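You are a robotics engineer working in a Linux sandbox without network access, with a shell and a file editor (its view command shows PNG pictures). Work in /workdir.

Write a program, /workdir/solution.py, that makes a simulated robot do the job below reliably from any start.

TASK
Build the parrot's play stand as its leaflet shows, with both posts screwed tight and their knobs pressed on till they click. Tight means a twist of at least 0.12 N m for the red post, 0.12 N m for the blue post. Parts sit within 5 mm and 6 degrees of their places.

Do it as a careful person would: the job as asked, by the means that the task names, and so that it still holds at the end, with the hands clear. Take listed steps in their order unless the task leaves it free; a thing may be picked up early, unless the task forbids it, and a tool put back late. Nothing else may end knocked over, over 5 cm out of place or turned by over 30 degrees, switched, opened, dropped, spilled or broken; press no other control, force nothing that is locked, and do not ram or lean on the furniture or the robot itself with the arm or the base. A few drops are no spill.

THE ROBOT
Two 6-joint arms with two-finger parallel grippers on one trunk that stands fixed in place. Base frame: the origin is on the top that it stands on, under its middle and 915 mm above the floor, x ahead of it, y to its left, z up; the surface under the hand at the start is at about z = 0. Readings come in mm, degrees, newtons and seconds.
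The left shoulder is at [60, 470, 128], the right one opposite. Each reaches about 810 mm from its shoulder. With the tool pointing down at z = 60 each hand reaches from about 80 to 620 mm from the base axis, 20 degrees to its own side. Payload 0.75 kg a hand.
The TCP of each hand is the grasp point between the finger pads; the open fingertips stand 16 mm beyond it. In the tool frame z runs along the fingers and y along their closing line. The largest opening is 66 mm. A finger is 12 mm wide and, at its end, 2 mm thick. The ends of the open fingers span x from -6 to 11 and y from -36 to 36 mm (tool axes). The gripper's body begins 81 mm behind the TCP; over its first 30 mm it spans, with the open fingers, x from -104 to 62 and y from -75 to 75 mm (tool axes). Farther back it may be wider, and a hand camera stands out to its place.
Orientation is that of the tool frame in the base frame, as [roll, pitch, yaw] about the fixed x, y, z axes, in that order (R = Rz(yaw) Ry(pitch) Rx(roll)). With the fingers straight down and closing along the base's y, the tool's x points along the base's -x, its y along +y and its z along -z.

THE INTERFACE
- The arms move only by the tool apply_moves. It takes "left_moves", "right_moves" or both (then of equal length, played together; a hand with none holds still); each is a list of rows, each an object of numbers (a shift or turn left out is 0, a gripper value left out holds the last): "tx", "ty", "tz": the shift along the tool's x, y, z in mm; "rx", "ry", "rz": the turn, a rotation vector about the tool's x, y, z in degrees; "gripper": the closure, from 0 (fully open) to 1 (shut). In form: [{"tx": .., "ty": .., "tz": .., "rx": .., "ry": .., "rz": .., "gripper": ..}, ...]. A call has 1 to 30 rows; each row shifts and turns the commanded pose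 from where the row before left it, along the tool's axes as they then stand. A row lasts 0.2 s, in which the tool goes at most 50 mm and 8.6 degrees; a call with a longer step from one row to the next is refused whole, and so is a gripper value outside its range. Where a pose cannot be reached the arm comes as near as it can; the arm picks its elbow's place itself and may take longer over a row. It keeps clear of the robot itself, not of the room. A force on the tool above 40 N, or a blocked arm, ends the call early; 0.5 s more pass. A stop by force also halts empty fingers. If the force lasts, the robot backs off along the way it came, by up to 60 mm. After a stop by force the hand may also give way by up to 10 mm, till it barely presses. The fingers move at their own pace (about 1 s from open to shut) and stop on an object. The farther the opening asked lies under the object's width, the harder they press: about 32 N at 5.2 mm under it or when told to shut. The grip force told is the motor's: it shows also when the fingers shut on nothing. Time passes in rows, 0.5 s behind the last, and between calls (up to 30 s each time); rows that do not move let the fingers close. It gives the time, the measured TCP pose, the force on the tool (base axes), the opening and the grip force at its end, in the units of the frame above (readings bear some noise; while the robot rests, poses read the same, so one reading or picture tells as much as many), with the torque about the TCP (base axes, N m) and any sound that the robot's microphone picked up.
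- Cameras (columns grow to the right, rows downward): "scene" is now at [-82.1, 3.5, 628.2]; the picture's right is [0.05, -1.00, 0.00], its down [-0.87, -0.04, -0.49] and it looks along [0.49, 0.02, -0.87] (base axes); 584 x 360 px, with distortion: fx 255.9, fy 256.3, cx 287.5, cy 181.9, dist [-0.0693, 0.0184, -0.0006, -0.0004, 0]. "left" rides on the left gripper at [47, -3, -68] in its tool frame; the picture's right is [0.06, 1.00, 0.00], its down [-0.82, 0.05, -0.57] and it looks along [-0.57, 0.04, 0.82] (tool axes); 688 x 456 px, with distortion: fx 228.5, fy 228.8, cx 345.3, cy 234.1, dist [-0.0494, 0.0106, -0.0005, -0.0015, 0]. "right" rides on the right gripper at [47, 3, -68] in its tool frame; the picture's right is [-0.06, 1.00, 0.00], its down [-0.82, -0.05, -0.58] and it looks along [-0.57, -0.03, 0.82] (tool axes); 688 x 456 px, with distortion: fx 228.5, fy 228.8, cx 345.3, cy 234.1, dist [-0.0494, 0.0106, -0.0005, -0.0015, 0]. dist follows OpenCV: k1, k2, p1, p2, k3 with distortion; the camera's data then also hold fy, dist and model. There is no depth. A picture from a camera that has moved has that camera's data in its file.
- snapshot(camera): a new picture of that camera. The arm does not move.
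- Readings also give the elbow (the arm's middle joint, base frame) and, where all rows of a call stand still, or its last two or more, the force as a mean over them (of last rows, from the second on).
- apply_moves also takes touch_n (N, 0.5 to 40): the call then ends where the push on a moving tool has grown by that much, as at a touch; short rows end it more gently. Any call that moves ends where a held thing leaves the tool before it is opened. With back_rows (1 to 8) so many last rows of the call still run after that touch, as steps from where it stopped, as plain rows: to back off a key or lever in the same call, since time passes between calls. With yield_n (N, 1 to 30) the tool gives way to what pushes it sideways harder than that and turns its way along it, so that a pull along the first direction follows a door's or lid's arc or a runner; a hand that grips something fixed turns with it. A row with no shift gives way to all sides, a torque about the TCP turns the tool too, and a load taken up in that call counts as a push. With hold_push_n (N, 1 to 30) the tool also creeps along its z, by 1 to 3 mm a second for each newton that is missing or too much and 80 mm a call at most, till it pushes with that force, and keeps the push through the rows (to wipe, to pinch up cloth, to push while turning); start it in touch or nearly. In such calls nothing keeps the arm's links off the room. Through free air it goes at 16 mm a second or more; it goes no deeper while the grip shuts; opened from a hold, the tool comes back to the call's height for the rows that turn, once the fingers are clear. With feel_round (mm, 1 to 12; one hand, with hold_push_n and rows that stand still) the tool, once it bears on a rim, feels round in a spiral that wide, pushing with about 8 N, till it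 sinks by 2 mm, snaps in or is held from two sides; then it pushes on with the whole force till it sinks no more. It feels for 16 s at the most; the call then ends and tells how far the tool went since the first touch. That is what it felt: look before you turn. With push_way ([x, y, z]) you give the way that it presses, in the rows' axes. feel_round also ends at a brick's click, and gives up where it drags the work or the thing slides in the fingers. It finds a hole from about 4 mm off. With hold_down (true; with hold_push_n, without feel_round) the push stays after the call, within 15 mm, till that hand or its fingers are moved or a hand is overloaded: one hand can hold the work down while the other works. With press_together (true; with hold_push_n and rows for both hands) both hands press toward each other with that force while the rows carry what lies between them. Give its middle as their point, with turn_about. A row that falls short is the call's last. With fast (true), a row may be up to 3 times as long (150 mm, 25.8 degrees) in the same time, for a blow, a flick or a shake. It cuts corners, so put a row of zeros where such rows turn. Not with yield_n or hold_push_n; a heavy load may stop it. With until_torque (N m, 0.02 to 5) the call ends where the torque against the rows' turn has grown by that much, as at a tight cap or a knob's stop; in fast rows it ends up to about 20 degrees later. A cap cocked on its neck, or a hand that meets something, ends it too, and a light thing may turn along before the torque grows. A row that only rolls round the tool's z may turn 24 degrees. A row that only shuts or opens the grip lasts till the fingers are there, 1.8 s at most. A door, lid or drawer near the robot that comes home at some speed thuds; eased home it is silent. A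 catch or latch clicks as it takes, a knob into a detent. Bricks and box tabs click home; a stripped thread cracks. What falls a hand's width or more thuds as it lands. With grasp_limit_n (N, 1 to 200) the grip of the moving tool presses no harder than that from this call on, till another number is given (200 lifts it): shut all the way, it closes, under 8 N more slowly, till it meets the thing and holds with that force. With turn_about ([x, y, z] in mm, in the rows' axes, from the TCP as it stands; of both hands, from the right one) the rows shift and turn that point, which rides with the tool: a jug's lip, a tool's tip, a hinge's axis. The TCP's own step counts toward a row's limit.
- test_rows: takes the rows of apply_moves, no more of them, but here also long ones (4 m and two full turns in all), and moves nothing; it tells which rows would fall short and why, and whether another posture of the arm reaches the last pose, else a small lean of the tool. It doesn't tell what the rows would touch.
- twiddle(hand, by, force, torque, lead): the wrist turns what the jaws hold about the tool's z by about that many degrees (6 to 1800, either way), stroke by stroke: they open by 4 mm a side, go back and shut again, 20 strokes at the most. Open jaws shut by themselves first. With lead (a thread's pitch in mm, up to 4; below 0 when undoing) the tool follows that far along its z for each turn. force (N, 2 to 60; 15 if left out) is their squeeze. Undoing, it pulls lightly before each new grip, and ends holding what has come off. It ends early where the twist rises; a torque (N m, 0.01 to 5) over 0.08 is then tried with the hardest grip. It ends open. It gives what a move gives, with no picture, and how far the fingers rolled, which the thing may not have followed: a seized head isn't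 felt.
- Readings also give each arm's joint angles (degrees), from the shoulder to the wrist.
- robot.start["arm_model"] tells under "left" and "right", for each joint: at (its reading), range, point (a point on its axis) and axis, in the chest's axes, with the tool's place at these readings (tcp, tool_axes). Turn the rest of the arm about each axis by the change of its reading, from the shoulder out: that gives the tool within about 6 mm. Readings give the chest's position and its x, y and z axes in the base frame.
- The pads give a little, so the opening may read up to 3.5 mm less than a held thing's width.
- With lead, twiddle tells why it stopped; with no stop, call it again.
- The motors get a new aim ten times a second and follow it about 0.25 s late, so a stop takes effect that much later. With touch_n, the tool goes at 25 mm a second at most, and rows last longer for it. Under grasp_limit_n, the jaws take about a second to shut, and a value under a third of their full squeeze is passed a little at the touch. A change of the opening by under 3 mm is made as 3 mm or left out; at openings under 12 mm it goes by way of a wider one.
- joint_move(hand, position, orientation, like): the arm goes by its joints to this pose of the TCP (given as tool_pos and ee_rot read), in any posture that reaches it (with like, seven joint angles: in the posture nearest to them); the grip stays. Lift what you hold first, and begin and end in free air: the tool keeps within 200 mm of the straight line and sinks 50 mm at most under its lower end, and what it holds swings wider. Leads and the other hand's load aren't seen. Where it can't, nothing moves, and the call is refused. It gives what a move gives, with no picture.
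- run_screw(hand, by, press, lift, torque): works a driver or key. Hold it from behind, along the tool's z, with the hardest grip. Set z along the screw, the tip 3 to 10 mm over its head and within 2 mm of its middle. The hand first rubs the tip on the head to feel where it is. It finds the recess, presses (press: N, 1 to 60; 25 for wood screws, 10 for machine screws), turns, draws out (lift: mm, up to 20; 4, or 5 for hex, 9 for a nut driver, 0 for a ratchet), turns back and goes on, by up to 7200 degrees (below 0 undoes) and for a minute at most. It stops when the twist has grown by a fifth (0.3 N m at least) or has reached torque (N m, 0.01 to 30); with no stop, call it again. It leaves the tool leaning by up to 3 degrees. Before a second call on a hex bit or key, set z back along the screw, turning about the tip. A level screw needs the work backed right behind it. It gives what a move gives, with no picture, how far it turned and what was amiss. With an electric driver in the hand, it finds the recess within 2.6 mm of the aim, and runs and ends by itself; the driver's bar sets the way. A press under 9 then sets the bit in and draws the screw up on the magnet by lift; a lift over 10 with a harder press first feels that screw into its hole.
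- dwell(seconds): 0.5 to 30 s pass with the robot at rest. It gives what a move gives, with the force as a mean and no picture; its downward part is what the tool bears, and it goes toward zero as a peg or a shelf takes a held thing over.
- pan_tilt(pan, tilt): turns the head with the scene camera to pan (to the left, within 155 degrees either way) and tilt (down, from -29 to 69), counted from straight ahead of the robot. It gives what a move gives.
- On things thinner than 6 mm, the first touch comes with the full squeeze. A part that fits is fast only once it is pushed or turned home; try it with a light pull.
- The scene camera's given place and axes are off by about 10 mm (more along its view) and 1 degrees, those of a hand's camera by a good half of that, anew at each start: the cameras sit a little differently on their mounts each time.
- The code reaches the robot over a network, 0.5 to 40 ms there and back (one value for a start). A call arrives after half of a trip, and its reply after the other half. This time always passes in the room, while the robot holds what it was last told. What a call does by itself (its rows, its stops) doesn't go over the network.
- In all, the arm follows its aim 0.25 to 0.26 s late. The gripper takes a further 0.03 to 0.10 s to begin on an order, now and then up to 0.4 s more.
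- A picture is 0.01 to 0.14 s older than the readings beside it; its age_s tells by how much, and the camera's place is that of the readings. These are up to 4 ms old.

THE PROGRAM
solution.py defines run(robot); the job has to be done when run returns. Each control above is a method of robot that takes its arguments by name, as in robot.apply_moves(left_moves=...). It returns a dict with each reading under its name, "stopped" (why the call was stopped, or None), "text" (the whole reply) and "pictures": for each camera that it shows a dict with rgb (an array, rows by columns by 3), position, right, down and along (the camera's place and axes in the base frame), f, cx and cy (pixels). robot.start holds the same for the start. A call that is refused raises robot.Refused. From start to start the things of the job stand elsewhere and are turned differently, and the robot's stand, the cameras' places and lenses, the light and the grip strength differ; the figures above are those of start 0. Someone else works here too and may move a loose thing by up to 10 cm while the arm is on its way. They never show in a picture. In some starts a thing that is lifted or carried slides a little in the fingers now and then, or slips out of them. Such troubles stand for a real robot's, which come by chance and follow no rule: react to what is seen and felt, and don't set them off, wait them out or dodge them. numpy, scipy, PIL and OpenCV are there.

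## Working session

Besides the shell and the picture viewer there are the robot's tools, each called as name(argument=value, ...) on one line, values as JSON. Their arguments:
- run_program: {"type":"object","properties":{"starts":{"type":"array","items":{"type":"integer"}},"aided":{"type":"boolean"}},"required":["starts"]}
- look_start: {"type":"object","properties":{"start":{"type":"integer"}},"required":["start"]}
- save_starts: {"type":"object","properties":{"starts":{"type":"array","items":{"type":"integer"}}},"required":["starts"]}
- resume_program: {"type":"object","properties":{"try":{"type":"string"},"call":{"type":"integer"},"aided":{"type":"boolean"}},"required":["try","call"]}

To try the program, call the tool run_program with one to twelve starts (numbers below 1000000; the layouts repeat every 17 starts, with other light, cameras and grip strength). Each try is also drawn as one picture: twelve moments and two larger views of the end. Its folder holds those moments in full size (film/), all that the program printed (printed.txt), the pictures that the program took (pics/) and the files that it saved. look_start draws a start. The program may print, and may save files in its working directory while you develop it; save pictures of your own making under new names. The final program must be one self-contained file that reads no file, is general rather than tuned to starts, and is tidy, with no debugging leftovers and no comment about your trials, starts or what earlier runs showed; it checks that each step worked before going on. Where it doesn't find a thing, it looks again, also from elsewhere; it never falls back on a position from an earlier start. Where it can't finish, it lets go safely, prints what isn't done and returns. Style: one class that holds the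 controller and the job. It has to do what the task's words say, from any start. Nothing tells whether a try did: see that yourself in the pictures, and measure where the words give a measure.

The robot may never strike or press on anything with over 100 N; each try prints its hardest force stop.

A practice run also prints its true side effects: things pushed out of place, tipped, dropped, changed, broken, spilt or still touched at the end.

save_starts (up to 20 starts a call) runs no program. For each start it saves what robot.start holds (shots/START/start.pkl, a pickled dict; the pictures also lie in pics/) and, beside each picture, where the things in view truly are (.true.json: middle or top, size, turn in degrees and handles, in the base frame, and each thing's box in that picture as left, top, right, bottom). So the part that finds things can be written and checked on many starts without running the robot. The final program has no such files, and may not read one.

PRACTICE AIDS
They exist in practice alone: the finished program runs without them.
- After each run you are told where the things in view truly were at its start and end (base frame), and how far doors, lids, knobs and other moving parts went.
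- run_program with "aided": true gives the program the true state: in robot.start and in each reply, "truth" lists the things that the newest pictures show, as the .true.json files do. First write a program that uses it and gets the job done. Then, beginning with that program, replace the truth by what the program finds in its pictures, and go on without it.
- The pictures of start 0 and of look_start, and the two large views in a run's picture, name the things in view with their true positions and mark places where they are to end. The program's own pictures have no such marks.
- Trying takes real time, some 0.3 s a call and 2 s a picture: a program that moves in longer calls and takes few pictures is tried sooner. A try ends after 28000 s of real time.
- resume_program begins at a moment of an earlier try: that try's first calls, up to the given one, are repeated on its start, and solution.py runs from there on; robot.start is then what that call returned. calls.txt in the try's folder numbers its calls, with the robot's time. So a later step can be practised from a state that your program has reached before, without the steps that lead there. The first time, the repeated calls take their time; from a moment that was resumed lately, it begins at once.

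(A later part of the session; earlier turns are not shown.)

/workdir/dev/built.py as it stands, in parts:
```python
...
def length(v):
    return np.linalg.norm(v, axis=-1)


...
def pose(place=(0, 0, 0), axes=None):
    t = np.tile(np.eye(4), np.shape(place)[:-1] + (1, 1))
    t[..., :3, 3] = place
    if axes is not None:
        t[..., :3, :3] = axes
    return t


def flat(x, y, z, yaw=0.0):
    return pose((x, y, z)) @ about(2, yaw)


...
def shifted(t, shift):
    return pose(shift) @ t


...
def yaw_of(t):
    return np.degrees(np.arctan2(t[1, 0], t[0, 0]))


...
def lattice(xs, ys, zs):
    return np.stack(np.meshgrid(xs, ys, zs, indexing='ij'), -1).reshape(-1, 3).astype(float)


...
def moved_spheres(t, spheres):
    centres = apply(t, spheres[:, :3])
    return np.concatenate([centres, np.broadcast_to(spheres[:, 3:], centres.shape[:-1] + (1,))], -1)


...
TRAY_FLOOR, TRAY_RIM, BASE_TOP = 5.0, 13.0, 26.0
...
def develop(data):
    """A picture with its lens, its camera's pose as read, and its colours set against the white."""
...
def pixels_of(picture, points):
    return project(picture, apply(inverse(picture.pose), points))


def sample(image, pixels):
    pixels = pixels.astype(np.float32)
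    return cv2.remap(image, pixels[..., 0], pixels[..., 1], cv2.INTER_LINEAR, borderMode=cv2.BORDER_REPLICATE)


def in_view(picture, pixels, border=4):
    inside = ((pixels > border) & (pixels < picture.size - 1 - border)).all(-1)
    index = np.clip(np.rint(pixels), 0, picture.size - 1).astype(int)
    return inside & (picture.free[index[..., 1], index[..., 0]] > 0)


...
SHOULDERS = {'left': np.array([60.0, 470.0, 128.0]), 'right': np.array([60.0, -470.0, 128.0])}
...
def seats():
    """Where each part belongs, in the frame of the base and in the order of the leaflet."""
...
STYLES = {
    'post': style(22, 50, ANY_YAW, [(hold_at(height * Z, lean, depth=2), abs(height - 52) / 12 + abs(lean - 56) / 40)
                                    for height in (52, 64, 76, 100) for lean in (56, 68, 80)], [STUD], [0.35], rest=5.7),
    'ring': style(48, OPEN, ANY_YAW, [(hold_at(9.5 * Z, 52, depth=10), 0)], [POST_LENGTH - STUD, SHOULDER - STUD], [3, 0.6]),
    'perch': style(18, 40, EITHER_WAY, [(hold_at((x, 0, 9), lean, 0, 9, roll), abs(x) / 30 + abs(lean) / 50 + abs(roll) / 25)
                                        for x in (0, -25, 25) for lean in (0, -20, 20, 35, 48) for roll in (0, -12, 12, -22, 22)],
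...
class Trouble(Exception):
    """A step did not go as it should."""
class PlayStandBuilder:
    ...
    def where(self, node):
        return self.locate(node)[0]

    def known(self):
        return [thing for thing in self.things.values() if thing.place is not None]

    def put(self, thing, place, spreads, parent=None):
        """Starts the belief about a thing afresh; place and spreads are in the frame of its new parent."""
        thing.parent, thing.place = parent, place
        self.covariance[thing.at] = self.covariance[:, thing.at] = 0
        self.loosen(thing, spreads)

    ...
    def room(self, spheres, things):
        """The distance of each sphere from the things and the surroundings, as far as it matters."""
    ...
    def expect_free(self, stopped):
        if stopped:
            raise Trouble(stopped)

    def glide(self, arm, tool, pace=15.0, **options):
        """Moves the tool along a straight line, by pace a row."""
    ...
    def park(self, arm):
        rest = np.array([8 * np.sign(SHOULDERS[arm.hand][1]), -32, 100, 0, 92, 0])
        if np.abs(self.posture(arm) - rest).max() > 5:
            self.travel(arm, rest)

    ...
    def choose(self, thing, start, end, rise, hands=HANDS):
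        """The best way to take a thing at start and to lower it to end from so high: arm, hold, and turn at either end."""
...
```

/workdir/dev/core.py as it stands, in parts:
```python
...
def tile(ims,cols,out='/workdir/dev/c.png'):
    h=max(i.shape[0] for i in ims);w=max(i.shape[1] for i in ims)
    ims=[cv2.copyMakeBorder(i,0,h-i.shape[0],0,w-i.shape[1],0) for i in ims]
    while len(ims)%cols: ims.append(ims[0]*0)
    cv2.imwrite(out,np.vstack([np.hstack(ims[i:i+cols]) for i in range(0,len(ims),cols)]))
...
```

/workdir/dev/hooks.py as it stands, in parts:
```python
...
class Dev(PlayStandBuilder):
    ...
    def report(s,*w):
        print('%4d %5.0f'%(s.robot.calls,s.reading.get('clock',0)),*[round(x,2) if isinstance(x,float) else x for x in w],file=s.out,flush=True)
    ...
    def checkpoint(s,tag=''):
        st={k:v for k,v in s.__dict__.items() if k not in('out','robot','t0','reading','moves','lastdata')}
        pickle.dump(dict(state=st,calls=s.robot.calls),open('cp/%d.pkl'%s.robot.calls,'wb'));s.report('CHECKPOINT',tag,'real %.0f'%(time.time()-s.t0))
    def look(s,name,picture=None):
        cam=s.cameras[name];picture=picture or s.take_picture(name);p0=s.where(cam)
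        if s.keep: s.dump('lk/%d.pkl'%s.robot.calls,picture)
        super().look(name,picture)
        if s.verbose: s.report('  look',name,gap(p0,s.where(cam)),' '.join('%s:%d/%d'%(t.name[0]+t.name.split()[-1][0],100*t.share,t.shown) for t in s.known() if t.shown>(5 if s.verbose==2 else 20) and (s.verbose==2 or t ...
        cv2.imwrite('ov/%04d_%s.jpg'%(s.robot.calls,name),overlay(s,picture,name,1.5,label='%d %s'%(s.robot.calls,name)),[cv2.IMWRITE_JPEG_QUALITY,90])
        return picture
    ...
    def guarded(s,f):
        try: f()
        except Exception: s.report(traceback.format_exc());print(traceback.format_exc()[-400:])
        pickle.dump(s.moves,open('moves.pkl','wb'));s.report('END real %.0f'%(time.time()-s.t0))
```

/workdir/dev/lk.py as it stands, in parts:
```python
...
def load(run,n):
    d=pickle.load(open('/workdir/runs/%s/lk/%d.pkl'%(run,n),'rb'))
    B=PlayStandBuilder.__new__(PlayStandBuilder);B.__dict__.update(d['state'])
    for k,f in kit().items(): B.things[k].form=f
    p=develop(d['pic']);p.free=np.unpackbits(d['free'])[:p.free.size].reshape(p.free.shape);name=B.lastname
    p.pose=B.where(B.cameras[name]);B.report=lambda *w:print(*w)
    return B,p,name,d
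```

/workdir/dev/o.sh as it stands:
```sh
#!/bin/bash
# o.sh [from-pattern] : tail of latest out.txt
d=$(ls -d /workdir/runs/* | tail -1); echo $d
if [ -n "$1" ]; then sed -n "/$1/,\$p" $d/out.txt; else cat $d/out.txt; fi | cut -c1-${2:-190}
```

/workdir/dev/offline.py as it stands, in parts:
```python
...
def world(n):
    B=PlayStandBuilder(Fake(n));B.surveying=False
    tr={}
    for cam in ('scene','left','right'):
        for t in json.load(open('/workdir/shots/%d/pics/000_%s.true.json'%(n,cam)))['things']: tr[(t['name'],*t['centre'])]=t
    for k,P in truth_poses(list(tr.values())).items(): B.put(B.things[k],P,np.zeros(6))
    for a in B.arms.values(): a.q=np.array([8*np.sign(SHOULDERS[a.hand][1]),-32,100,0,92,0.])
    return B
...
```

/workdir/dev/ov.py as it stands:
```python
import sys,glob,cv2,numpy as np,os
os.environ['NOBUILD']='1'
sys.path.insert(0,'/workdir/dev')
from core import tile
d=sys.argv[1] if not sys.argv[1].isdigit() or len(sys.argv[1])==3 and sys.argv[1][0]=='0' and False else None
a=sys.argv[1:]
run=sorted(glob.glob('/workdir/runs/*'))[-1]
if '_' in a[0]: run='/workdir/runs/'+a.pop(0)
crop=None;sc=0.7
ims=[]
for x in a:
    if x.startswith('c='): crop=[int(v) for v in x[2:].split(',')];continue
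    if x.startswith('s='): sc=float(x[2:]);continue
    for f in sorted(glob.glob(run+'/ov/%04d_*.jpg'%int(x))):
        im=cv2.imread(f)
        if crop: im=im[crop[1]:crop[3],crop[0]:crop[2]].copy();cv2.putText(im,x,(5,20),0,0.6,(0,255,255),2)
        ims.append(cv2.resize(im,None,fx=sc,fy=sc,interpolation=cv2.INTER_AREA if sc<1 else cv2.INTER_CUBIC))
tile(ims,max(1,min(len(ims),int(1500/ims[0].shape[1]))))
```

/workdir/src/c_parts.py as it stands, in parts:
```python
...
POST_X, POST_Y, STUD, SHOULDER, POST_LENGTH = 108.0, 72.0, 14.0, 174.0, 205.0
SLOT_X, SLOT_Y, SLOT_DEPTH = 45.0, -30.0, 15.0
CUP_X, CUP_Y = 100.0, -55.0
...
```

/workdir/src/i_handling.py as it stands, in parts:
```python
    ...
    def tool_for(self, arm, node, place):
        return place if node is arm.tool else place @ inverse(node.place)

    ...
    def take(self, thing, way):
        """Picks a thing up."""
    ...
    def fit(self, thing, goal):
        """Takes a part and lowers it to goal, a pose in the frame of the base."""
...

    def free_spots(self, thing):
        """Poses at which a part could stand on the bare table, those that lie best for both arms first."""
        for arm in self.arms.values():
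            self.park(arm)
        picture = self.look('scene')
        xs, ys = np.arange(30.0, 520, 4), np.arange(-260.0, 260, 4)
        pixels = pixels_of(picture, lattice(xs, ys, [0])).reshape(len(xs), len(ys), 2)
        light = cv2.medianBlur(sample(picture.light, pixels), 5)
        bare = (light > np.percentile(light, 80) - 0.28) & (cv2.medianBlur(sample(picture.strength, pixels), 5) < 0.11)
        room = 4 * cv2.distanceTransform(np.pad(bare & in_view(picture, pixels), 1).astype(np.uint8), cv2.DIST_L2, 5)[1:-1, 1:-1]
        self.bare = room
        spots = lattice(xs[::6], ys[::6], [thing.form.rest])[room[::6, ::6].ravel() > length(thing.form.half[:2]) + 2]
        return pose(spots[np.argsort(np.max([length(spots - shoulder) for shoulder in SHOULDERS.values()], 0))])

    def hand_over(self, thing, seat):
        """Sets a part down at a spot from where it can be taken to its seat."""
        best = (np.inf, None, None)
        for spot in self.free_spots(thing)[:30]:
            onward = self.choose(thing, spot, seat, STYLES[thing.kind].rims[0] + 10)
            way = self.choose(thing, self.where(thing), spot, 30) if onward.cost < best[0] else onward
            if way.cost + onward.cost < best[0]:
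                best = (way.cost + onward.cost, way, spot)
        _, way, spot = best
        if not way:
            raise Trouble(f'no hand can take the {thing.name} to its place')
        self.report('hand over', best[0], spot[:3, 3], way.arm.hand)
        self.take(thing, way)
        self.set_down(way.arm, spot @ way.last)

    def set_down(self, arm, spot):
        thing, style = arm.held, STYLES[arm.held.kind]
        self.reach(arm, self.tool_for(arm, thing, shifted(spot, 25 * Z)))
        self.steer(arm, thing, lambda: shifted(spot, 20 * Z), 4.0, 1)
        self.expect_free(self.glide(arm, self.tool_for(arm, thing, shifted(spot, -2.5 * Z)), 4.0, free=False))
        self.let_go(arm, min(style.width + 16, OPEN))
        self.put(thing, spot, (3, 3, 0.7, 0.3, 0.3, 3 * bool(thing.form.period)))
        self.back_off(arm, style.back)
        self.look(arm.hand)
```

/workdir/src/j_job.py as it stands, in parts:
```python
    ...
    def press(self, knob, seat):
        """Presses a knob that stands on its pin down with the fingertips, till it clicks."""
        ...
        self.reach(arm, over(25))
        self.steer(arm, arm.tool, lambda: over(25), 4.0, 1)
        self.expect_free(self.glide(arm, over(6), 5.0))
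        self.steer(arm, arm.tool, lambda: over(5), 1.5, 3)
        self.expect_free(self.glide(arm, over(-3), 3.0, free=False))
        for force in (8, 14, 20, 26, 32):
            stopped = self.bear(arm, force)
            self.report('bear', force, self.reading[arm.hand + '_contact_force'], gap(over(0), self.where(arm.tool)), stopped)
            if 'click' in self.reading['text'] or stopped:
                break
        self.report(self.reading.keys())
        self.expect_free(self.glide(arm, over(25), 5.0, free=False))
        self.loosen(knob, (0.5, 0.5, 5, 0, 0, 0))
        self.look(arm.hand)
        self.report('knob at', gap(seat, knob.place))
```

resume_program(try="032_start1", call=593, aided=true)

```text
start 1: the program ran to its end; ended at 690 s after 107 calls; force stops 0; side effects: none; picture: runs/033_start1/film.png
truly, at the start (base frame, mm): play stand base middle [267.0, -90.0, 18.0], turned -90.0 degrees; ladder side middle [362.0, -366.0, 72.0], turned 8.0 degrees; ladder side middle [421.0, -357.0, 72.0], turned 8.0 degrees; ladder rung middle [255.0, -327.0, 12.0], turned -82.0 degrees; ladder rung middle [264.0, -387.0, 12.0], turned -82.0 degrees; ladder rung middle [273.0, -446.0, 12.0], turned -82.0 degrees; ladder rung middle [281.0, -505.0, 12.0], turned -82.0 degrees; treat cup middle [181.0, 324.0, 22.0], turned -91.0 degrees; treat cup middle [179.0, 234.0, 22.0], turned -91.0 degrees; yellow chew ring middle [419.0, -479.0, 13.0], turned -82.0 degrees; green chew ring middle [262.0, 197.0, 13.0], turned -91.0 degrees; perch middle [265.0, 135.0, 14.0], turned -1.0 degrees; red post middle [354.0, 320.0, 111.0], turned -91.0 degrees; red knob middle [267.0, 332.0, 18.0], turned -91.0 degrees; blue post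 middle [353.0, 245.0, 111.0], turned -91.0 degrees; blue knob middle [265.0, 270.0, 18.0], turned -91.0 degrees
truly, at the end (base frame, mm): play stand base middle [264.0, -89.0, 18.0], turned -90.0 degrees; ladder side middle [362.0, -366.0, 72.0], turned 8.0 degrees; ladder side middle [421.0, -357.0, 72.0], turned 8.0 degrees; ladder rung middle [255.0, -327.0, 12.0], turned -82.0 degrees; ladder rung middle [264.0, -387.0, 12.0], turned -82.0 degrees; ladder rung middle [273.0, -446.0, 12.0], turned -82.0 degrees; ladder rung middle [281.0, -505.0, 12.0], turned -82.0 degrees; treat cup middle [182.0, 325.0, 22.0], turned -92.0 degrees; treat cup middle [179.0, 235.0, 22.0], turned -92.0 degrees; yellow chew ring middle [337.0, 20.0, 34.0], turned -112.0 degrees; green chew ring middle [337.0, -196.0, 34.0], turned 135.0 degrees; perch middle [336.0, -88.0, 195.0], turned 90.0 degrees; red post middle [336.0, 19.0, 115.0], turned -29.0 degrees; red knob middle [336.0, 19.0, 218.0], turned -120.0 degrees; blue post middle [336.0, -197.0, 115.0], turned 154.0 degrees; blue knob middle [154.0, 67.0, 14.0], turned 131.0 degrees
      ~^^
  File "solution.py", line 8, in job
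    B.fit(B.things[n],seats()[n]);B.checkpoint(n)
    ~~~~~^^^^^^^^^^^^^^^^^^^^^^^^
  File "/workdir/dev/built.py", line 1404, in fit
    self.take(thing, way)
    ~~~~~~~~~^^^^^^^^^^^^
  File "/workdir/dev/built.py", line 1310, in take
    raise Trouble(f'the fingers have missed the {thing.name}')
built.Trouble: the fingers have missed the blue knob
```

```bash
cd /workdir && dev/o.sh "" 190 | grep -v "look\|want"
```

```text
/workdir/runs/033_start1
 593   576 way red knob 0.03 left [-0.73  0.   21.81]
 596   584   miss [ 1.78 -1.8   1.46 -0.41 -0.61  0.24] 2.62
 598   586   miss [ 0.11 -2.24 -0.23 -0.23 -0.51  0.16] 2.3
 600   587   miss [ 0.55 -1.79  0.29 -0.09 -0.34  0.  ] 1.88
 602   588   miss [ 0.27 -1.18  0.48 -0.03 -0.18  0.33] 1.29
 603   589 gripped red knob 29.6 29.2
 605   591 in hand [-1.95  0.02 -0.06 -0.18 -0.61 -0.25]
 607   595 CHECKPOINT hover real 20
 610   600   aim [ 1.01 -1.08  1.01 -1.08 -0.09  0.16] 15.47 1.48
 613   601   aim [0.1  1.25 0.1  1.25 0.35 0.23] 2.46 1.25
 623   608   aim [-2.46  0.13 -2.46  0.13 -0.13  0.32] 4.88 2.46
 633   614   aim [-0.04 -0.29 -0.04 -0.29 -0.27 -0.34] 5.6 0.29
 642   619 rim 13 [ 0.06  0.59 -6.74  1.    0.45 -0.18]
 645   621 down [-0.02  0.74  2.23  0.2  -0.01 -0.18]
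 649   623 left at [ 0.07  0.7   1.75  0.21  0.01 -0.18]
 649   623 CHECKPOINT red knob real 63
 649   623 [('play stand base', [264.0, -89.0, 18.0], 0), ('red knob', [336.0, 19.0, 219.0], 0)]
 649   623 press left {'left': np.float64(1.667857556117536), 'right': np.float64(2.5018309796177154)} 20.0
 653   631   miss [-0.8  -2.51 -0.07 -0.06  0.09  0.15] 2.67
 655   632   miss [ 0.4  -2.06 -1.53 -0.32 -0.12  0.07] 2.14
 657   634   miss [ 0.37 -1.86  3.3  -0.4  -0.2   0.04] 1.93
 659   635   miss [ 0.77 -2.37  1.33 -0.5  -0.29 -0.04] 2.53
 661   636   miss [ 1.31 -0.16  0.23  0.13 -0.33  0.2 ] 1.35
 663   639 bear 8 [-2.2, 3.7, 4.4] [-2.82  3.94 -2.43  0.5   0.45 -0.26] None
 664   639    TEXT apply_moves heard: snap
 664   640 bear 14 [1.8, -2.6, 12.2] [-3.49  6.12 -3.72  1.07  0.87 -0.27] None
 665   642 bear 20 [2.0, -3.2, 16.2] [-4.26  6.71 -4.55  1.28  1.11 -0.29] None
 666   643 bear 26 [-0.2, -1.9, 21.2] [-4.58  8.3  -5.45  1.74  1.51 -0.21] None
 667   645 bear 32 [-1.5, 1.0, 23.9] [-5.22  9.07 -5.75  1.87  1.87 -0.35] None
 667   645 dict_keys(['stopped', 'text', 'clock', 'left_tool_pos', 'left_ee_rot', 'left_contact_force', 'left_mean force', 'left_torque', 'left_opening', 'left_finger_force', 'left_joint ang
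 669   647 knob at [-0.69  0.08  1.79  0.06  0.2  29.82]
 669   647 CHECKPOINT red knob real 92
 669   647 [('play stand base', [264.0, -89.0, 18.0], 0), ('red knob', [336.0, 19.0, 218.0], 0)]
 671   651 hand over 0.03 [150. 100.   0.] left
 673   658   miss [ 1.89 -3.13  0.55 -0.35 -0.36  0.18] 3.72
 675   660   miss [ 2.98 -1.79  2.35  0.15 -0.15  0.08] 3.49
 677   661   miss [ 1.91 -3.35  2.01 -0.32 -0.5   0.18] 3.92
 679   662   miss [ 1.03 -2.22  1.3  -0.06 -0.38  0.03] 2.47
 680   663 gripped blue knob 29.2 29.2
 682   665 in hand [-2.28 -0.09 -0.45 -0.02 -0.07 -0.2 ]
 684   668   miss [ 1.02 -2.08 -4.97 -0.54 -0.31  0.04] 2.33
 686   669   miss [ 1.91 -4.13  0.5  -0.24 -0.42 -0.14] 4.59
 690   674 way blue knob 0.02 right [-0.73  0.   21.81]
 693   684   miss [ 1.33  1.3  -0.3  -0.18 -0.1   0.07] 1.87
 695   686   miss [-1.54  1.74  2.66  0.69  0.22 -0.33] 2.44
 697   687   miss [-0.74  1.27  1.12  0.41 -0.03 -0.23] 1.54
 699   688   miss [-1.01  1.26  0.97  0.45 -0.02 -0.1 ] 1.66
 700   690 gripped blue knob 0.0 20.0
 700   690 Traceback (most recent call last):
  File "/workdir/dev/hooks.py", line 58, in guarded
    try: f()
         ~^^
  File "solution.py", line 8, in job
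    B.fit(B.things[n],seats()[n]);B.checkpoint(n)
    ~~~~~^^^^^^^^^^^^^^^^^^^^^^^^
  File "/workdir/dev/built.py", line 1404, in fit
    self.take(thing, way)
    ~~~~~~~~~^^^^^^^^^^^^
  File "/workdir/dev/built.py", line 1310, in take
    raise Trouble(f'the fingers have missed the {thing.name}')
built.Trouble: the fingers have missed the blue knob

 700   690 END real 142
```

```bash
cd /workdir && python3 dev/ov.py s=0.48 641 648 661 669 671 686 690 693 699; dev/o.sh "" 190 | grep "look" | tail -14
```

```text
 669   647   look left [-0.38 -0.17 -0.11 -0.01  0.05 -0.01] bb:85/296 rp:85/48 rk:97/49 yr:86/43 gr:85/29 pp:84/45
 671   651   look scene [-0.46  1.29 -0.79 -0.08 -0.06 -0.03] bb:80/274 rp:91/26 bp:93/34 yr:81/23 gr:50/23 pp:84/97
 673   658   look left [-0.87  0.02  0.4  -0.19 -0.23 -0.  ] bb:55/35 rp:95/65
 675   660   look left [-0.83  0.   -1.09 -0.12 -0.07 -0.07] bb:50/32 rp:97/43
 677   661   look left [ 0.64 -0.13  0.31 -0.15 -0.03 -0.04] bb:37/32 rp:97/36
 679   662   look left [-0.25  0.2  -0.32  0.01  0.02 -0.02] bb:49/31 rp:96/33
 682   665   look left [ 0.2   0.34 -0.07 -0.04  0.03 -0.1 ] bk:96/31
 684   668   look left [-0.05 -0.75  0.09 -0.   -0.    0.  ] bb:71/217 bp:94/76 bk:100/31 r1:32/26 r4:32/25
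 686   669   look left [-0.02 -0.09 -0.33  0.04  0.02 -0.05] bb:55/212 bp:94/74 bk:100/31 r1:27/22 r2:33/22 r4:31/25
 690   674   look left [ 0.08  0.21 -0.15  0.02  0.05  0.04] bb:72/258 bp:94/90 bk:4/49 gr:93/22
 693   684   look right [ 0.2  -0.87  0.57  0.24 -0.   -0.04] bb:80/66 bk:0/49
 695   686   look right [-0.15  0.05  0.03 -0.07  0.01  0.01] bb:84/33 bk:0/49
 697   687   look right [-0.05 -0.09  0.01 -0.05  0.02  0.  ] bb:84/33 bk:0/49
 699   688   look right [ 0.05  0.07  0.2  -0.05  0.01  0.02] bb:84/33 bk:0/49
```

View /workdir/dev/c.png

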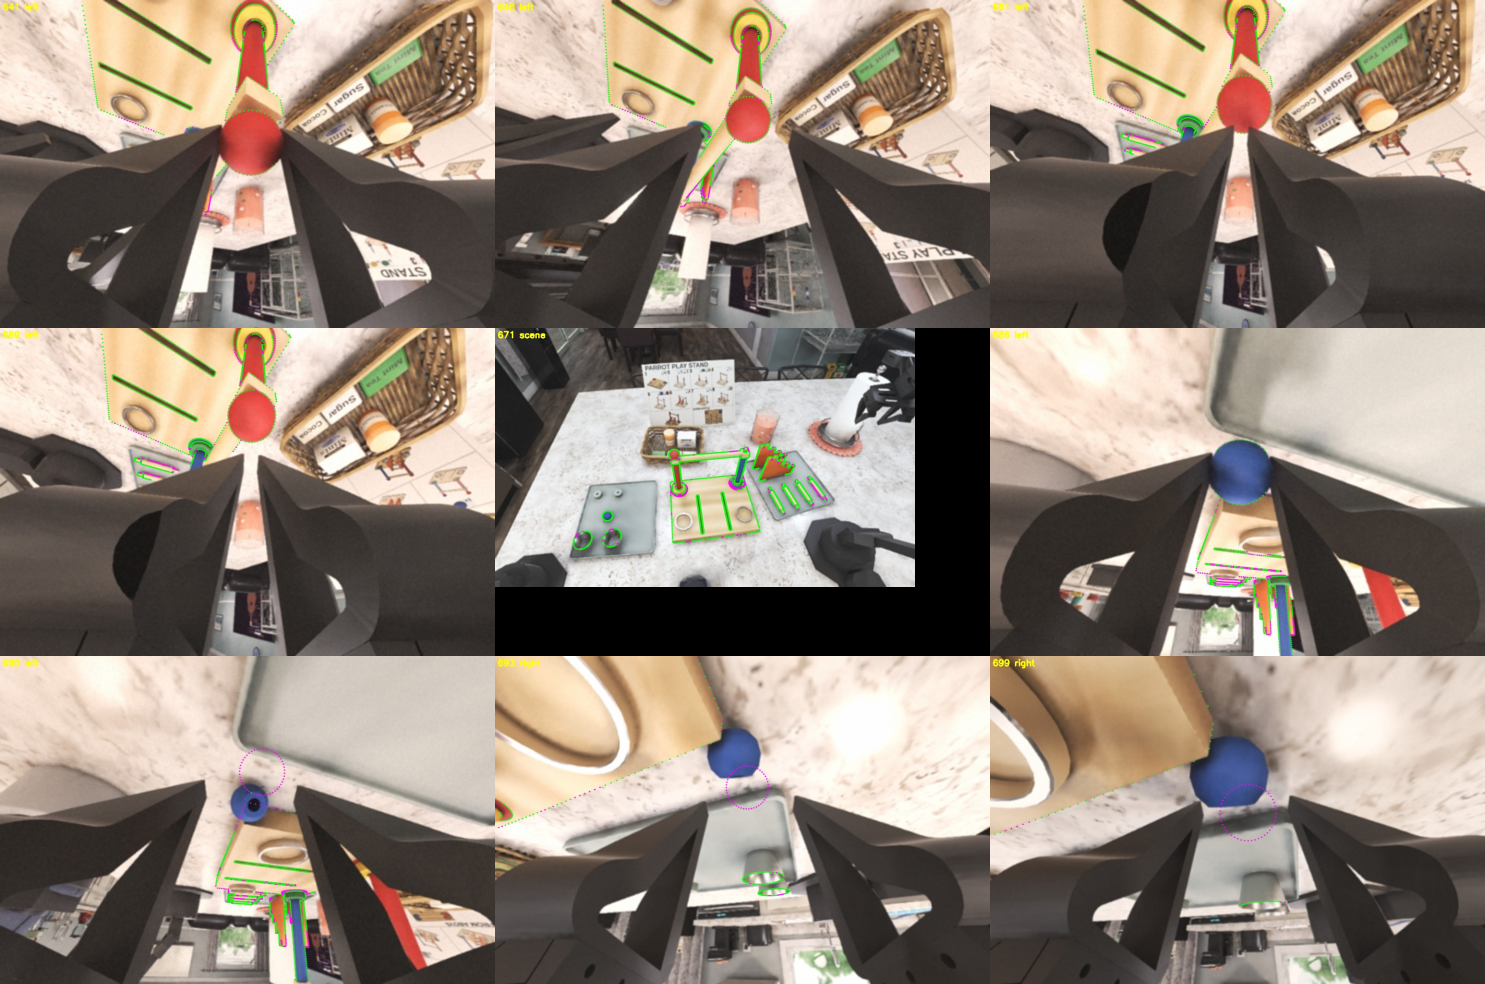

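```bash
cd /workdir/dev && cat > bare.py <<'E'
from core import *
ims=[]
for n in range(0,17):
    st=pickle.load(open('/workdir/shots/%d/start.pkl'%n,'rb'));picture=develop(st['pictures']['scene'])
    xs, ys = np.arange(30.0, 520, 4), np.arange(-260.0, 260, 4)
    pixels = pixels_of(picture, lattice(xs, ys, [0])).reshape(len(xs), len(ys), 2)
    light = cv2.medianBlur(sample(picture.light, pixels), 5)
    top=np.percentile(light,85)
    if n in(0,1,2,4,6,9,12,15):
        im=sample(picture.rgb,pixels)[::-1,::-1,::-1].astype(np.uint8)
        d=np.clip((top-light)/0.6*255,0,255).astype(np.uint8)[::-1,::-1]
        ims+=[cv2.resize(im,None,fx=2,fy=2),cv2.resize(cv2.applyColorMap(d,cv2.COLORMAP_JET),None,fx=2,fy=2)]
tile(ims,6)
E
python3 bare.py
```

```text
(no output)
```

View /workdir/dev/c.png

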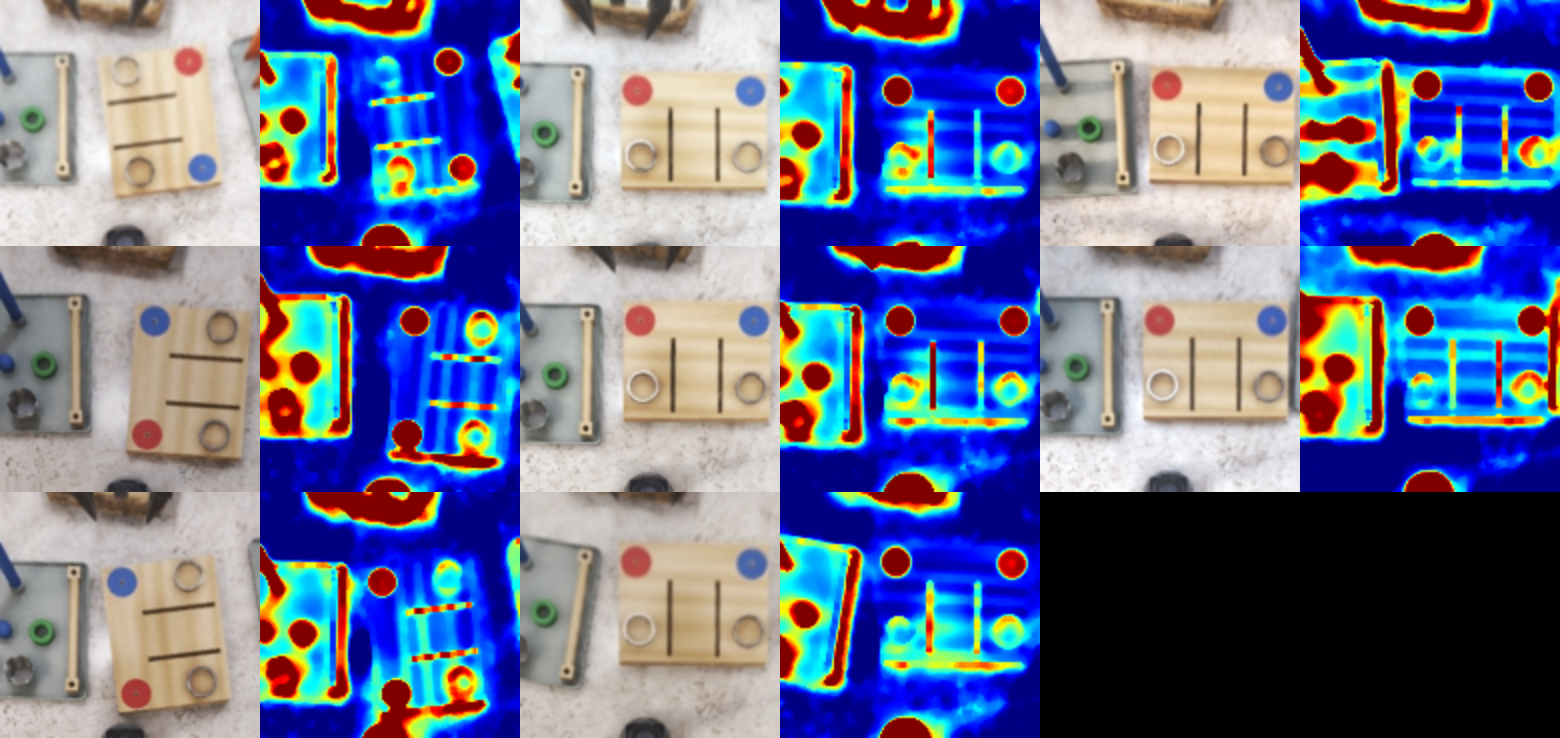

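```bash
cd /workdir/dev && cat > offline2.py <<'E'
from offline import *
SP=[(0,-75),(0,-30),(0,15),(0,75),(-40,76),(40,76),(-95,10),(95,10),(-100,-55),(100,-55)]
for n in map(int,sys.argv[1:]):
    B=world(n);print('start',n,B.where(B.base)[:2,3],round(yaw_of(B.where(B.base))))
    for name,seat in seats().items():
        t=B.things[name];st=STYLES[t.kind];S=B.where(B.base)@seat
        w=B.choose(t,B.where(t),S,st.rims[0]+10)
        if w.cost>5 and t.kind!='ring' or w.cost>7:
            print('  ',name,round(w.cost,1))
            for x,y in SP:
                P=B.where(B.base)@flat(x,y,BASE_TOP+t.form.rest)
                rm=B.room(moved_spheres(P,t.form.beads),[o for o in B.known() if o is not t and o is not B.base]).min()
                if rm<3: continue
                a,b=B.choose(t,B.where(t),P,30),B.choose(t,P,S,st.rims[0]+10)
                if a.cost+b.cost<99: print('     ',(x,y),round(rm),round(a.cost,1),round(b.cost,1),a.arm.hand,b.arm.hand)
        B.put(t,seat,np.zeros(6),B.base)
E
python3 offline2.py 0 1 2 3 4 5 6 7 8 9 10 11 12 13 14 15 16 2>&1 | cut -c1-60 | awk '/^start/{printf "\n"} {printf "%s |", $0}' | sed 's/  */ /g'
```

```text
start 0 [263. -74.] -173 |
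start 1 [267. -90.] -90 | blue knob inf | (0, -75) 26 0.0 0.0 left right | (0, -30) 26 0.0 0.0 left right | (0, 15) 26 1.3 1.1 left right | (0, 75) 26 5.0 4.1 left right | (-40, 76) 26 4.8 4.3 left right | (-95, 10) 26 1.4 1.0 left right | (95, 10) 26 1.3 1.1 left right |
start 2 [267. -90.] -90 |
start 3 [268. -88.] -90 | blue knob inf | (0, -75) 26 0.0 0.0 left right | (0, -30) 26 0.0 0.0 left right | (0, 15) 26 1.3 1.1 left right | (0, 75) 26 4.9 4.1 left right | (-40, 76) 26 4.8 4.3 left right | (-95, 10) 26 1.4 1.0 left right | (95, 10) 26 1.2 1.1 left right |
start 4 [ 238. -112.] -3 | cup 2 inf |
start 5 [267. -90.] -90 | blue knob inf | (0, -75) 26 0.0 0.0 left right | (0, -30) 26 0.0 0.0 left right | (0, 15) 26 1.3 1.1 left right | (0, 75) 26 5.0 4.1 left right | (-40, 76) 26 4.9 4.3 left right | (-95, 10) 26 1.4 1.0 left right | (95, 10) 26 1.3 1.1 left right |
start 6 [267. -90.] -90 | blue knob inf | (0, -75) 26 0.0 0.0 left right | (0, -30) 26 0.0 0.0 left right | (0, 15) 26 1.3 1.1 left right | (0, 75) 26 5.0 4.1 left right | (-40, 76) 26 4.9 4.3 left right | (-95, 10) 26 1.3 1.0 left right | (95, 10) 26 1.3 1.1 left right |
start 7 [285. -91.] -91 | blue knob inf | (0, -75) 26 0.0 0.0 left right | (0, -30) 26 0.1 0.0 left right | (0, 15) 26 1.3 1.1 left right | (0, 75) 26 5.2 4.1 left right | (-40, 76) 26 4.9 4.4 left right | (-95, 10) 26 1.3 1.0 left right | (95, 10) 26 1.7 1.1 left right |
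start 8 [267. -90.] -90 | blue knob inf | (0, -75) 26 0.0 0.0 left right | (0, -30) 26 0.0 0.0 left right | (0, 15) 26 1.3 1.1 left right | (0, 75) 26 5.0 4.1 left right | (-40, 76) 26 4.9 4.3 left right | (-95, 10) 26 1.3 1.0 left right | (95, 10) 26 1.3 1.1 left right |
start 9 [267. -90.] -90 | blue knob inf | (0, -75) 26 0.0 0.0 left right | (0, -30) 26 0.0 0.0 left right | (0, 15) 26 1.3 1.1 left right | (0, 75) 26 5.0 4.1 left right | (-40, 76) 26 4.9 4.3 left right | (-95, 10) 26 1.3 1.0 left right | (95, 10) 26 1.3 1.1 left right |
start 10 [261. -89.] -89 | blue knob inf | (0, -75) 26 0.0 0.0 left right | (0, -30) 26 0.0 0.0 left right | (0, 15) 26 1.3 1.1 left right | (0, 75) 26 5.1 4.1 left right | (-40, 76) 26 4.9 4.3 left right | (-95, 10) 26 1.4 1.0 left right | (95, 10) 26 1.1 1.1 left right |
start 11 [267. -91.] -89 | blue knob inf | (0, -75) 26 0.0 0.0 left right | (0, -30) 26 0.0 0.0 left right | (0, 15) 26 1.3 1.1 left right | (0, 75) 26 5.2 4.1 left right | (-40, 76) 26 4.9 4.4 left right | (-95, 10) 26 1.4 1.0 left right | (95, 10) 26 1.3 1.1 left right |
start 12 [225. -79.] 7 | cup 1 inf | cup 2 inf |
start 13 [267. -90.] -90 | blue knob inf | (0, -75) 26 0.0 0.0 left right | (0, -30) 26 0.0 0.0 left right | (0, 15) 26 1.3 1.1 left right | (0, 75) 26 5.1 4.1 left right | (-40, 76) 26 4.9 4.3 left right | (-95, 10) 26 1.4 1.0 left right | (95, 10) 26 1.3 1.1 left right |
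start 14 [267. -90.] -90 | blue knob inf | (0, -75) 26 0.0 0.0 left right | (0, -30) 26 0.0 0.0 left right | (0, 15) 26 1.3 1.1 left right | (0, 75) 26 5.0 4.1 left right | (-40, 76) 26 4.9 4.3 left right | (-95, 10) 26 1.3 1.0 left right | (95, 10) 26 1.2 1.1 left right |
start 15 [267. -90.] -90 | blue knob inf | (0, -75) 26 0.0 0.0 left right | (0, -30) 26 0.0 0.0 left right | (0, 15) 26 1.3 1.1 left right | (0, 75) 26 5.1 4.1 left right | (-40, 76) 26 4.9 4.3 left right | (-95, 10) 26 1.3 1.0 left right | (95, 10) 26 1.2 1.1 left right |
start 16 [267. -90.] -90 | blue knob inf | (0, -75) 26 0.0 0.0 left right | (0, -30) 26 0.0 0.0 left right | (0, 15) 26 1.3 1.1 left right | (0, 75) 26 5.1 4.1 left right | (-40, 76) 26 4.9 4.3 left right | (-95, 10) 26 1.4 1.0 left right | (95, 10) 26 1.3 1.1 left right |
```

```bash
cd /workdir && python3 - <<'E'
s=open('src/i_handling.py').read()
a=s.index("    def free_spots");b=s.index("    def set_down")
s=s[:a]+'''    def free_spots(self, thing):
        """Lists of poses at which a part could stand: on the base, and then on the bare table between the arms."""
        spots = self.where(self.base) @ pose(lattice([0], (-70, -30), [BASE_TOP + thing.form.rest]))
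        others = [other for other in self.known() if other not in (thing, self.base)]
        yield [spot for spot in spots if self.room(moved_spheres(spot, thing.form.beads), others).min() > 15]
        for arm in self.arms.values():
            self.park(arm)
        picture = self.look('scene')
        xs, ys = np.arange(20.0, 520, 4), np.arange(-260.0, 260, 4)
        pixels = pixels_of(picture, lattice(xs, ys, [0])).reshape(len(xs), len(ys), 2)
        light, strength = [cv2.medianBlur(sample(image, pixels), 5) for image in (picture.light, picture.strength)]
        bare = (light > np.percentile(light, 85) - 0.17) & (strength < 0.11) & in_view(picture, pixels)
        room = 4 * cv2.distanceTransform(np.pad(bare, 1).astype(np.uint8), cv2.DIST_L2, 5)[1:-1, 1:-1]
        self.bare = room
        spots = lattice(xs[::4], ys[::4], [thing.form.rest])[room[::4, ::4].ravel() > thing.form.half[:2].max() + 8]
        yield pose(spots[np.argsort(np.max([length(spots - shoulder) for shoulder in SHOULDERS.values()], 0))])[:40]

    def hand_over(self, thing, seat):
        """Sets a part down at a spot from where it can be taken to its seat."""
        best = (np.inf, None, None)
        for spots in self.free_spots(thing):
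            for spot in spots:
                onward = self.choose(thing, spot, seat, STYLES[thing.kind].rims[0] + 10)
                way = self.choose(thing, self.where(thing), spot, 30) if onward.cost < best[0] else onward
                if way.cost + onward.cost < best[0]:
                    best = (way.cost + onward.cost, way, spot)
            if best[1]:
                break
        _, way, spot = best
        if not way:
            raise Trouble(f'no hand can take the {thing.name} to its place')
        self.report('hand over', best[0], spot[:3, 3], way.arm.hand)
        self.take(thing, way)
        self.set_down(way.arm, spot @ way.last)

'''+s[b:]
s=s.replace("if other not in (thing, self.base)]","if other is not thing and other is not self.base]")
s=s.replace("""        self.expect_free(self.glide(arm, self.tool_for(arm, thing, shifted(spot, -2.5 * Z)), 4.0, free=False))
""","""        spot = pose(np.r_[self.where(thing)[:2, 3], spot[2, 3]], spot[:3, :3])
        self.expect_free(self.glide(arm, self.tool_for(arm, thing, shifted(spot, -2 * Z)), 4.0, free=False))
""")
open('src/i_handling.py','w').write(s)
s=open('src/j_job.py').read()
s=s.replace("if 'click' in self.reading['text'] or stopped:","if 'snap' in self.reading['text'] or stopped:").replace("        self.report(self.reading.keys())\n","        self.report({k: v for k, v in self.reading.items() if not k.startswith(('left', 'right', 'pic', 'truth', 'text'))})\n")
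open('src/j_job.py','w').write(s)
E
cd dev; cat > offline3.py <<'E'
from offline import *
for n in map(int,sys.argv[1:]):
    B=world(n);print('start',n,B.where(B.base)[:2,3],round(yaw_of(B.where(B.base))))
    B.park=lambda a:0;B.look=lambda name:develop(B.robot.start['pictures']['scene']);B.take=lambda *a:0;B.set_down=lambda *a:0
    for name,seat in seats().items():
        t=B.things[name];st=STYLES[t.kind];S=B.where(B.base)@seat
        w=B.choose(t,B.where(t),S,st.rims[0]+10)
        if w.cost>8:
            t0=time.time();B.hand_over(t,S);print(name,time.time()-t0)
        B.put(t,seat,np.zeros(6),B.base)
E
python3 offline3.py 1 4 12; cd ..; cat > solution.py <<'E'
import sys; sys.path.insert(0,'/workdir/dev')
from hooks import *
def run(robot):
    B=Dev(robot,'/workdir/runs/033_start1/cp/669.pkl')
    def job():
        B.verbose=True
        for n in ('blue knob','side 1'):
            B.fit(B.things[n],seats()[n]);B.checkpoint(n)
            if 'knob' in n: B.press(B.things[n],seats()[n]);B.checkpoint(n)
            B.report([(t['name'],t['centre'],t['tilt']) for t in B.robot.truth if n[:4] in t['name'] or 'base' in t['name']])
    B.guarded(job)
E
```

```text
start 1 [267. -90.] -90
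hand over 0.036069019231040826 [197. -90.  26.] left
blue knob 0.259598970413208
start 4 [ 238. -112.] -3
hand over 0.4328024905175068 [68. 92.  0.] left
cup 2 3.376960039138794
start 12 [225. -79.] 7
hand over 2.2667329909396883 [52. 92.  0.] left
cup 1 3.556349992752075
hand over 2.2465221781870484 [52. 92.  0.] left
cup 2 3.7086246013641357
```

resume_program(try="033_start1", call=669, aided=true)

```text
start 1: the program ran to its end; ended at 833 s after 200 calls; force stops 0; side effects: none; picture: runs/034_start1/film.png
truly, at the start (base frame, mm): play stand base middle [267.0, -90.0, 18.0], turned -90.0 degrees; ladder side middle [362.0, -366.0, 72.0], turned 8.0 degrees; ladder side middle [421.0, -357.0, 72.0], turned 8.0 degrees; ladder rung middle [255.0, -327.0, 12.0], turned -82.0 degrees; ladder rung middle [264.0, -387.0, 12.0], turned -82.0 degrees; ladder rung middle [273.0, -446.0, 12.0], turned -82.0 degrees; ladder rung middle [281.0, -505.0, 12.0], turned -82.0 degrees; treat cup middle [181.0, 324.0, 22.0], turned -91.0 degrees; treat cup middle [179.0, 234.0, 22.0], turned -91.0 degrees; yellow chew ring middle [419.0, -479.0, 13.0], turned -82.0 degrees; green chew ring middle [262.0, 197.0, 13.0], turned -91.0 degrees; perch middle [265.0, 135.0, 14.0], turned -1.0 degrees; red post middle [354.0, 320.0, 111.0], turned -91.0 degrees; red knob middle [267.0, 332.0, 18.0], turned -91.0 degrees; blue post middle [353.0, 245.0, 111.0], turned -91.0 degrees; blue knob middle [265.0, 270.0, 18.0], turned -91.0 degrees
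truly, at the end (base frame, mm): play stand base middle [264.0, -89.0, 18.0], turned -90.0 degrees; ladder side middle [362.0, -366.0, 72.0], turned 8.0 degrees; ladder side middle [234.0, -44.0, 77.0], turned -90.0 degrees; ladder rung middle [255.0, -327.0, 12.0], turned -82.0 degrees; ladder rung middle [264.0, -387.0, 12.0], turned -82.0 degrees; ladder rung middle [273.0, -446.0, 12.0], turned -82.0 degrees; ladder rung middle [281.0, -505.0, 12.0], turned -82.0 degrees; treat cup middle [181.0, 324.0, 22.0], turned -91.0 degrees; treat cup middle [179.0, 234.0, 22.0], turned -91.0 degrees; yellow chew ring middle [337.0, 20.0, 34.0], turned -112.0 degrees; green chew ring middle [337.0, -196.0, 34.0], turned 135.0 degrees; perch middle [336.0, -89.0, 195.0], turned 90.0 degrees; red post middle [336.0, 19.0, 115.0], turned -29.0 degrees; red knob middle [336.0, 19.0, 218.0], turned -120.0 degrees; blue post middle [336.0, -197.0, 115.0], turned 154.0 degrees; blue knob middle [336.0, -197.0, 218.0], turned -136.0 degrees
```

```bash
cd /workdir && dev/o.sh "" 190 | grep -v "look\|want\|miss"
```

```text
/workdir/runs/034_start1
 669   647 hand over 0.03 [231.3  -84.78  25.96] left
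 678   657 gripped blue knob 29.2 29.2
 680   659 in hand [-1.89  0.05 -0.05 -0.34 -0.58 -0.33]
 688   669 way blue knob 0.02 right [-0.73  0.   21.81]
 696   685 gripped blue knob 29.8 29.0
 698   686 in hand [-0.53  0.03 -0.31 -0.25 -0.29  0.04]
 700   690 CHECKPOINT hover real 60
 703   696   aim [ 1.45  2.59  1.45  2.59 -0.09  0.28] 13.92 2.97
 706   697   aim [ 2.13  1.35  2.13  1.35  0.08 -0.25] 6.37 2.52
 714   702   aim [-0.7  -1.51 -0.7  -1.51 -0.95  0.98] -0.21 1.67
 717   704   aim [ 0.45  0.48  0.45  0.48 -0.31  0.27] 3.95 0.66
 721   706   aim [ 0.39  0.27  0.39  0.27 -0.53  0.2 ] 4.43 0.47
 735   715 rim 13 [ 1.68  3.47 -1.42 -1.12  0.82  0.47]
 739   718   aim [ 2.12 -0.41  2.12 -0.41 -0.45  0.21] 3.71 2.16
 744   720   aim [-0.49 -1.56 -0.49 -1.56 -0.41  0.68] 3.27 1.64
 749   723   aim [0.41 0.1  0.41 0.1  0.12 0.46] 3.93 0.42
 762   731 rim 13 [ 0.85  1.13 -4.65 -0.75  1.52 -0.53]
 765   733 down [ 0.62  0.76  3.86  0.08 -0.29  0.08]
 769   736 left at [ 0.24  0.12  1.84  0.21 -0.37  0.08]
 769   736 CHECKPOINT blue knob real 146
 769   736 press right {'left': np.float64(inf), 'right': np.float64(0.0009058081051060895)} 0.0
 777   750 bear 8 [2.7, 3.1, 11.8] [ 0.12 -0.15 -1.56  0.13 -0.25 -0.03] None
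 778   751 bear 14 [0.2, 0.9, 12.9] [ 0.61 -0.64 -1.57  0.12 -0.25 -0.13] None
 779   753 bear 20 [0.2, 0.0, 17.7] [ 0.61 -0.14 -1.56  0.27 -0.25 -0.12] None
 780   753    TEXT apply_moves heard: snap
 780   754 bear 26 [-2.7, -3.1, 20.5] [ 0.42 -0.34 -2.96 -0.02  0.03 -0.13] None
 780   754 {'stopped': None, 'clock': 754.4, 'chest position': [0.0, -0.1, 128.0], 'chest axes': [[1.0, 0.0, 0.0003], [0.0, 1.0, -0.0001], [-0.0003, 0.0001, 1.0]], 'head pan, tilt': [-7.4, 4
 782   756 knob at [ -0.35   0.04   1.3    0.4   -0.37 135.08]
 782   756 CHECKPOINT blue knob real 170
 782   756 [('play stand base', [264.0, -89.0, 18.0], 0), ('blue post', [336.0, -197.0, 115.0], 0), ('blue knob', [336.0, -197.0, 218.0], 0)]
 782   756 way side 1 1.2 right [ 0.  14.5 85. ]
 791   768 gripped side 1 7.0 29.1
 793   769 in hand [ 0.01 -0.72  1.09  0.42 -0.12  0.19]
 797   787 CHECKPOINT hover real 205
 800   791   aim [-2.39 -3.62 -2.4  -3.43 -0.59  0.16] 11.2 4.34
 803   793   aim [-1.44 -1.85 -1.44 -2.01 -0.16  0.21] 5.43 2.47
 808   796   aim [ 2.09 -1.36  2.09 -1.41  0.02 -0.17] 3.36 2.52
 812   797   aim [ 2.18  0.34  2.19  0.08  0.23 -0.14] 2.52 2.21
 823   804   aim [-0.47 -0.86 -0.47 -0.93  0.04  0.42] 2.66 1.04
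 827   806   aim [-0.69  1.47 -0.69  1.24  0.89  0.26] 6.21 1.63
 838   813   aim [-0.32 -0.74 -0.32 -0.92  0.31  0.29] 3.68 0.98
 842   815   aim [ 0.85 -0.82  0.85 -0.56  0.05  0.21] 1.02 1.18
 845   816   aim [-0.64 -1.18 -0.64 -0.93 -0.05 -0.06] 5.97 1.34
 862   828 rim 15.0 [-0.91  0.51 -2.89 -0.61  0.21 -0.04]
 865   829 down [ 0.01  0.66 -0.79  0.15  0.02 -0.11]
 869   832 left at [-0.27 -0.08 -1.2   0.03  0.17 -0.16]
 869   832 CHECKPOINT side 1 real 277
 869   832 [('play stand base', [264.0, -89.0, 18.0], 0), ('ladder side', [362.0, -366.0, 72.0], 0), ('ladder side', [234.0, -44.0, 77.0], 0)]
 869   832 END real 277
```

```bash
cd /workdir && sed -i 's/SLOT_X, SLOT_Y, SLOT_DEPTH = 45.0, -30.0, 15.0/SLOT_X, SLOT_Y, SLOT_DEPTH = 45.0, -30.0, 16.0/' src/c_parts.py && cat > solution.py <<'E'
import sys; sys.path.insert(0,'/workdir/dev')
from hooks import *
def run(robot):
    B=Dev(robot,'/workdir/runs/034_start1/cp/869.pkl')
    def job():
        B.verbose=True
        for n in ('side 2','rung 1','rung 2','rung 3','rung 4','cup 1','cup 2'):
            B.fit(B.things[n],seats()[n]);B.checkpoint(n)
            B.report([(t['name'],t['centre'],t['tilt']) for t in B.robot.truth if n[:3] in t['name'] or 'base' in t['name']])
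    B.guarded(job)
E
```

```text
(no output)
```

resume_program(try="034_start1", call=869, aided=true)

```text
start 1: the program ran to its end; ended at 1092 s after 256 calls; force stops 0; side effects: none; picture: runs/035_start1/film.png
truly, at the start (base frame, mm): play stand base middle [267.0, -90.0, 18.0], turned -90.0 degrees; ladder side middle [362.0, -366.0, 72.0], turned 8.0 degrees; ladder side middle [421.0, -357.0, 72.0], turned 8.0 degrees; ladder rung middle [255.0, -327.0, 12.0], turned -82.0 degrees; ladder rung middle [264.0, -387.0, 12.0], turned -82.0 degrees; ladder rung middle [273.0, -446.0, 12.0], turned -82.0 degrees; ladder rung middle [281.0, -505.0, 12.0], turned -82.0 degrees; treat cup middle [181.0, 324.0, 22.0], turned -91.0 degrees; treat cup middle [179.0, 234.0, 22.0], turned -91.0 degrees; yellow chew ring middle [419.0, -479.0, 13.0], turned -82.0 degrees; green chew ring middle [262.0, 197.0, 13.0], turned -91.0 degrees; perch middle [265.0, 135.0, 14.0], turned -1.0 degrees; red post middle [354.0, 320.0, 111.0], turned -91.0 degrees; red knob middle [267.0, 332.0, 18.0], turned -91.0 degrees; blue post middle [353.0, 245.0, 111.0], turned -91.0 degrees; blue knob middle [265.0, 270.0, 18.0], turned -91.0 degrees
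truly, at the end (base frame, mm): play stand base middle [264.0, -89.0, 18.0], turned -90.0 degrees; ladder side middle [235.0, -134.0, 77.0], turned -90.0 degrees; ladder side middle [234.0, -43.0, 77.0], turned -90.0 degrees; ladder rung middle [182.0, -89.0, 52.0], turned 0.0 degrees; ladder rung middle [287.0, -89.0, 136.0], turned 0.0 degrees; ladder rung middle [216.0, -89.0, 81.0], turned 0.0 degrees; ladder rung middle [252.0, -89.0, 108.0], turned 0.0 degrees; treat cup middle [209.0, 13.0, 43.0], turned -120.0 degrees; treat cup middle [210.0, -189.0, 43.0], turned -60.0 degrees; yellow chew ring middle [337.0, 20.0, 34.0], turned -112.0 degrees; green chew ring middle [337.0, -196.0, 34.0], turned 135.0 degrees; perch middle [336.0, -89.0, 195.0], turned 90.0 degrees; red post middle [336.0, 19.0, 115.0], turned -29.0 degrees; red knob middle [336.0, 19.0, 218.0], turned -120.0 degrees; blue post middle [336.0, -197.0, 115.0], turned 154.0 degrees; blue knob middle [336.0, -197.0, 218.0], turned -136.0 degrees
```

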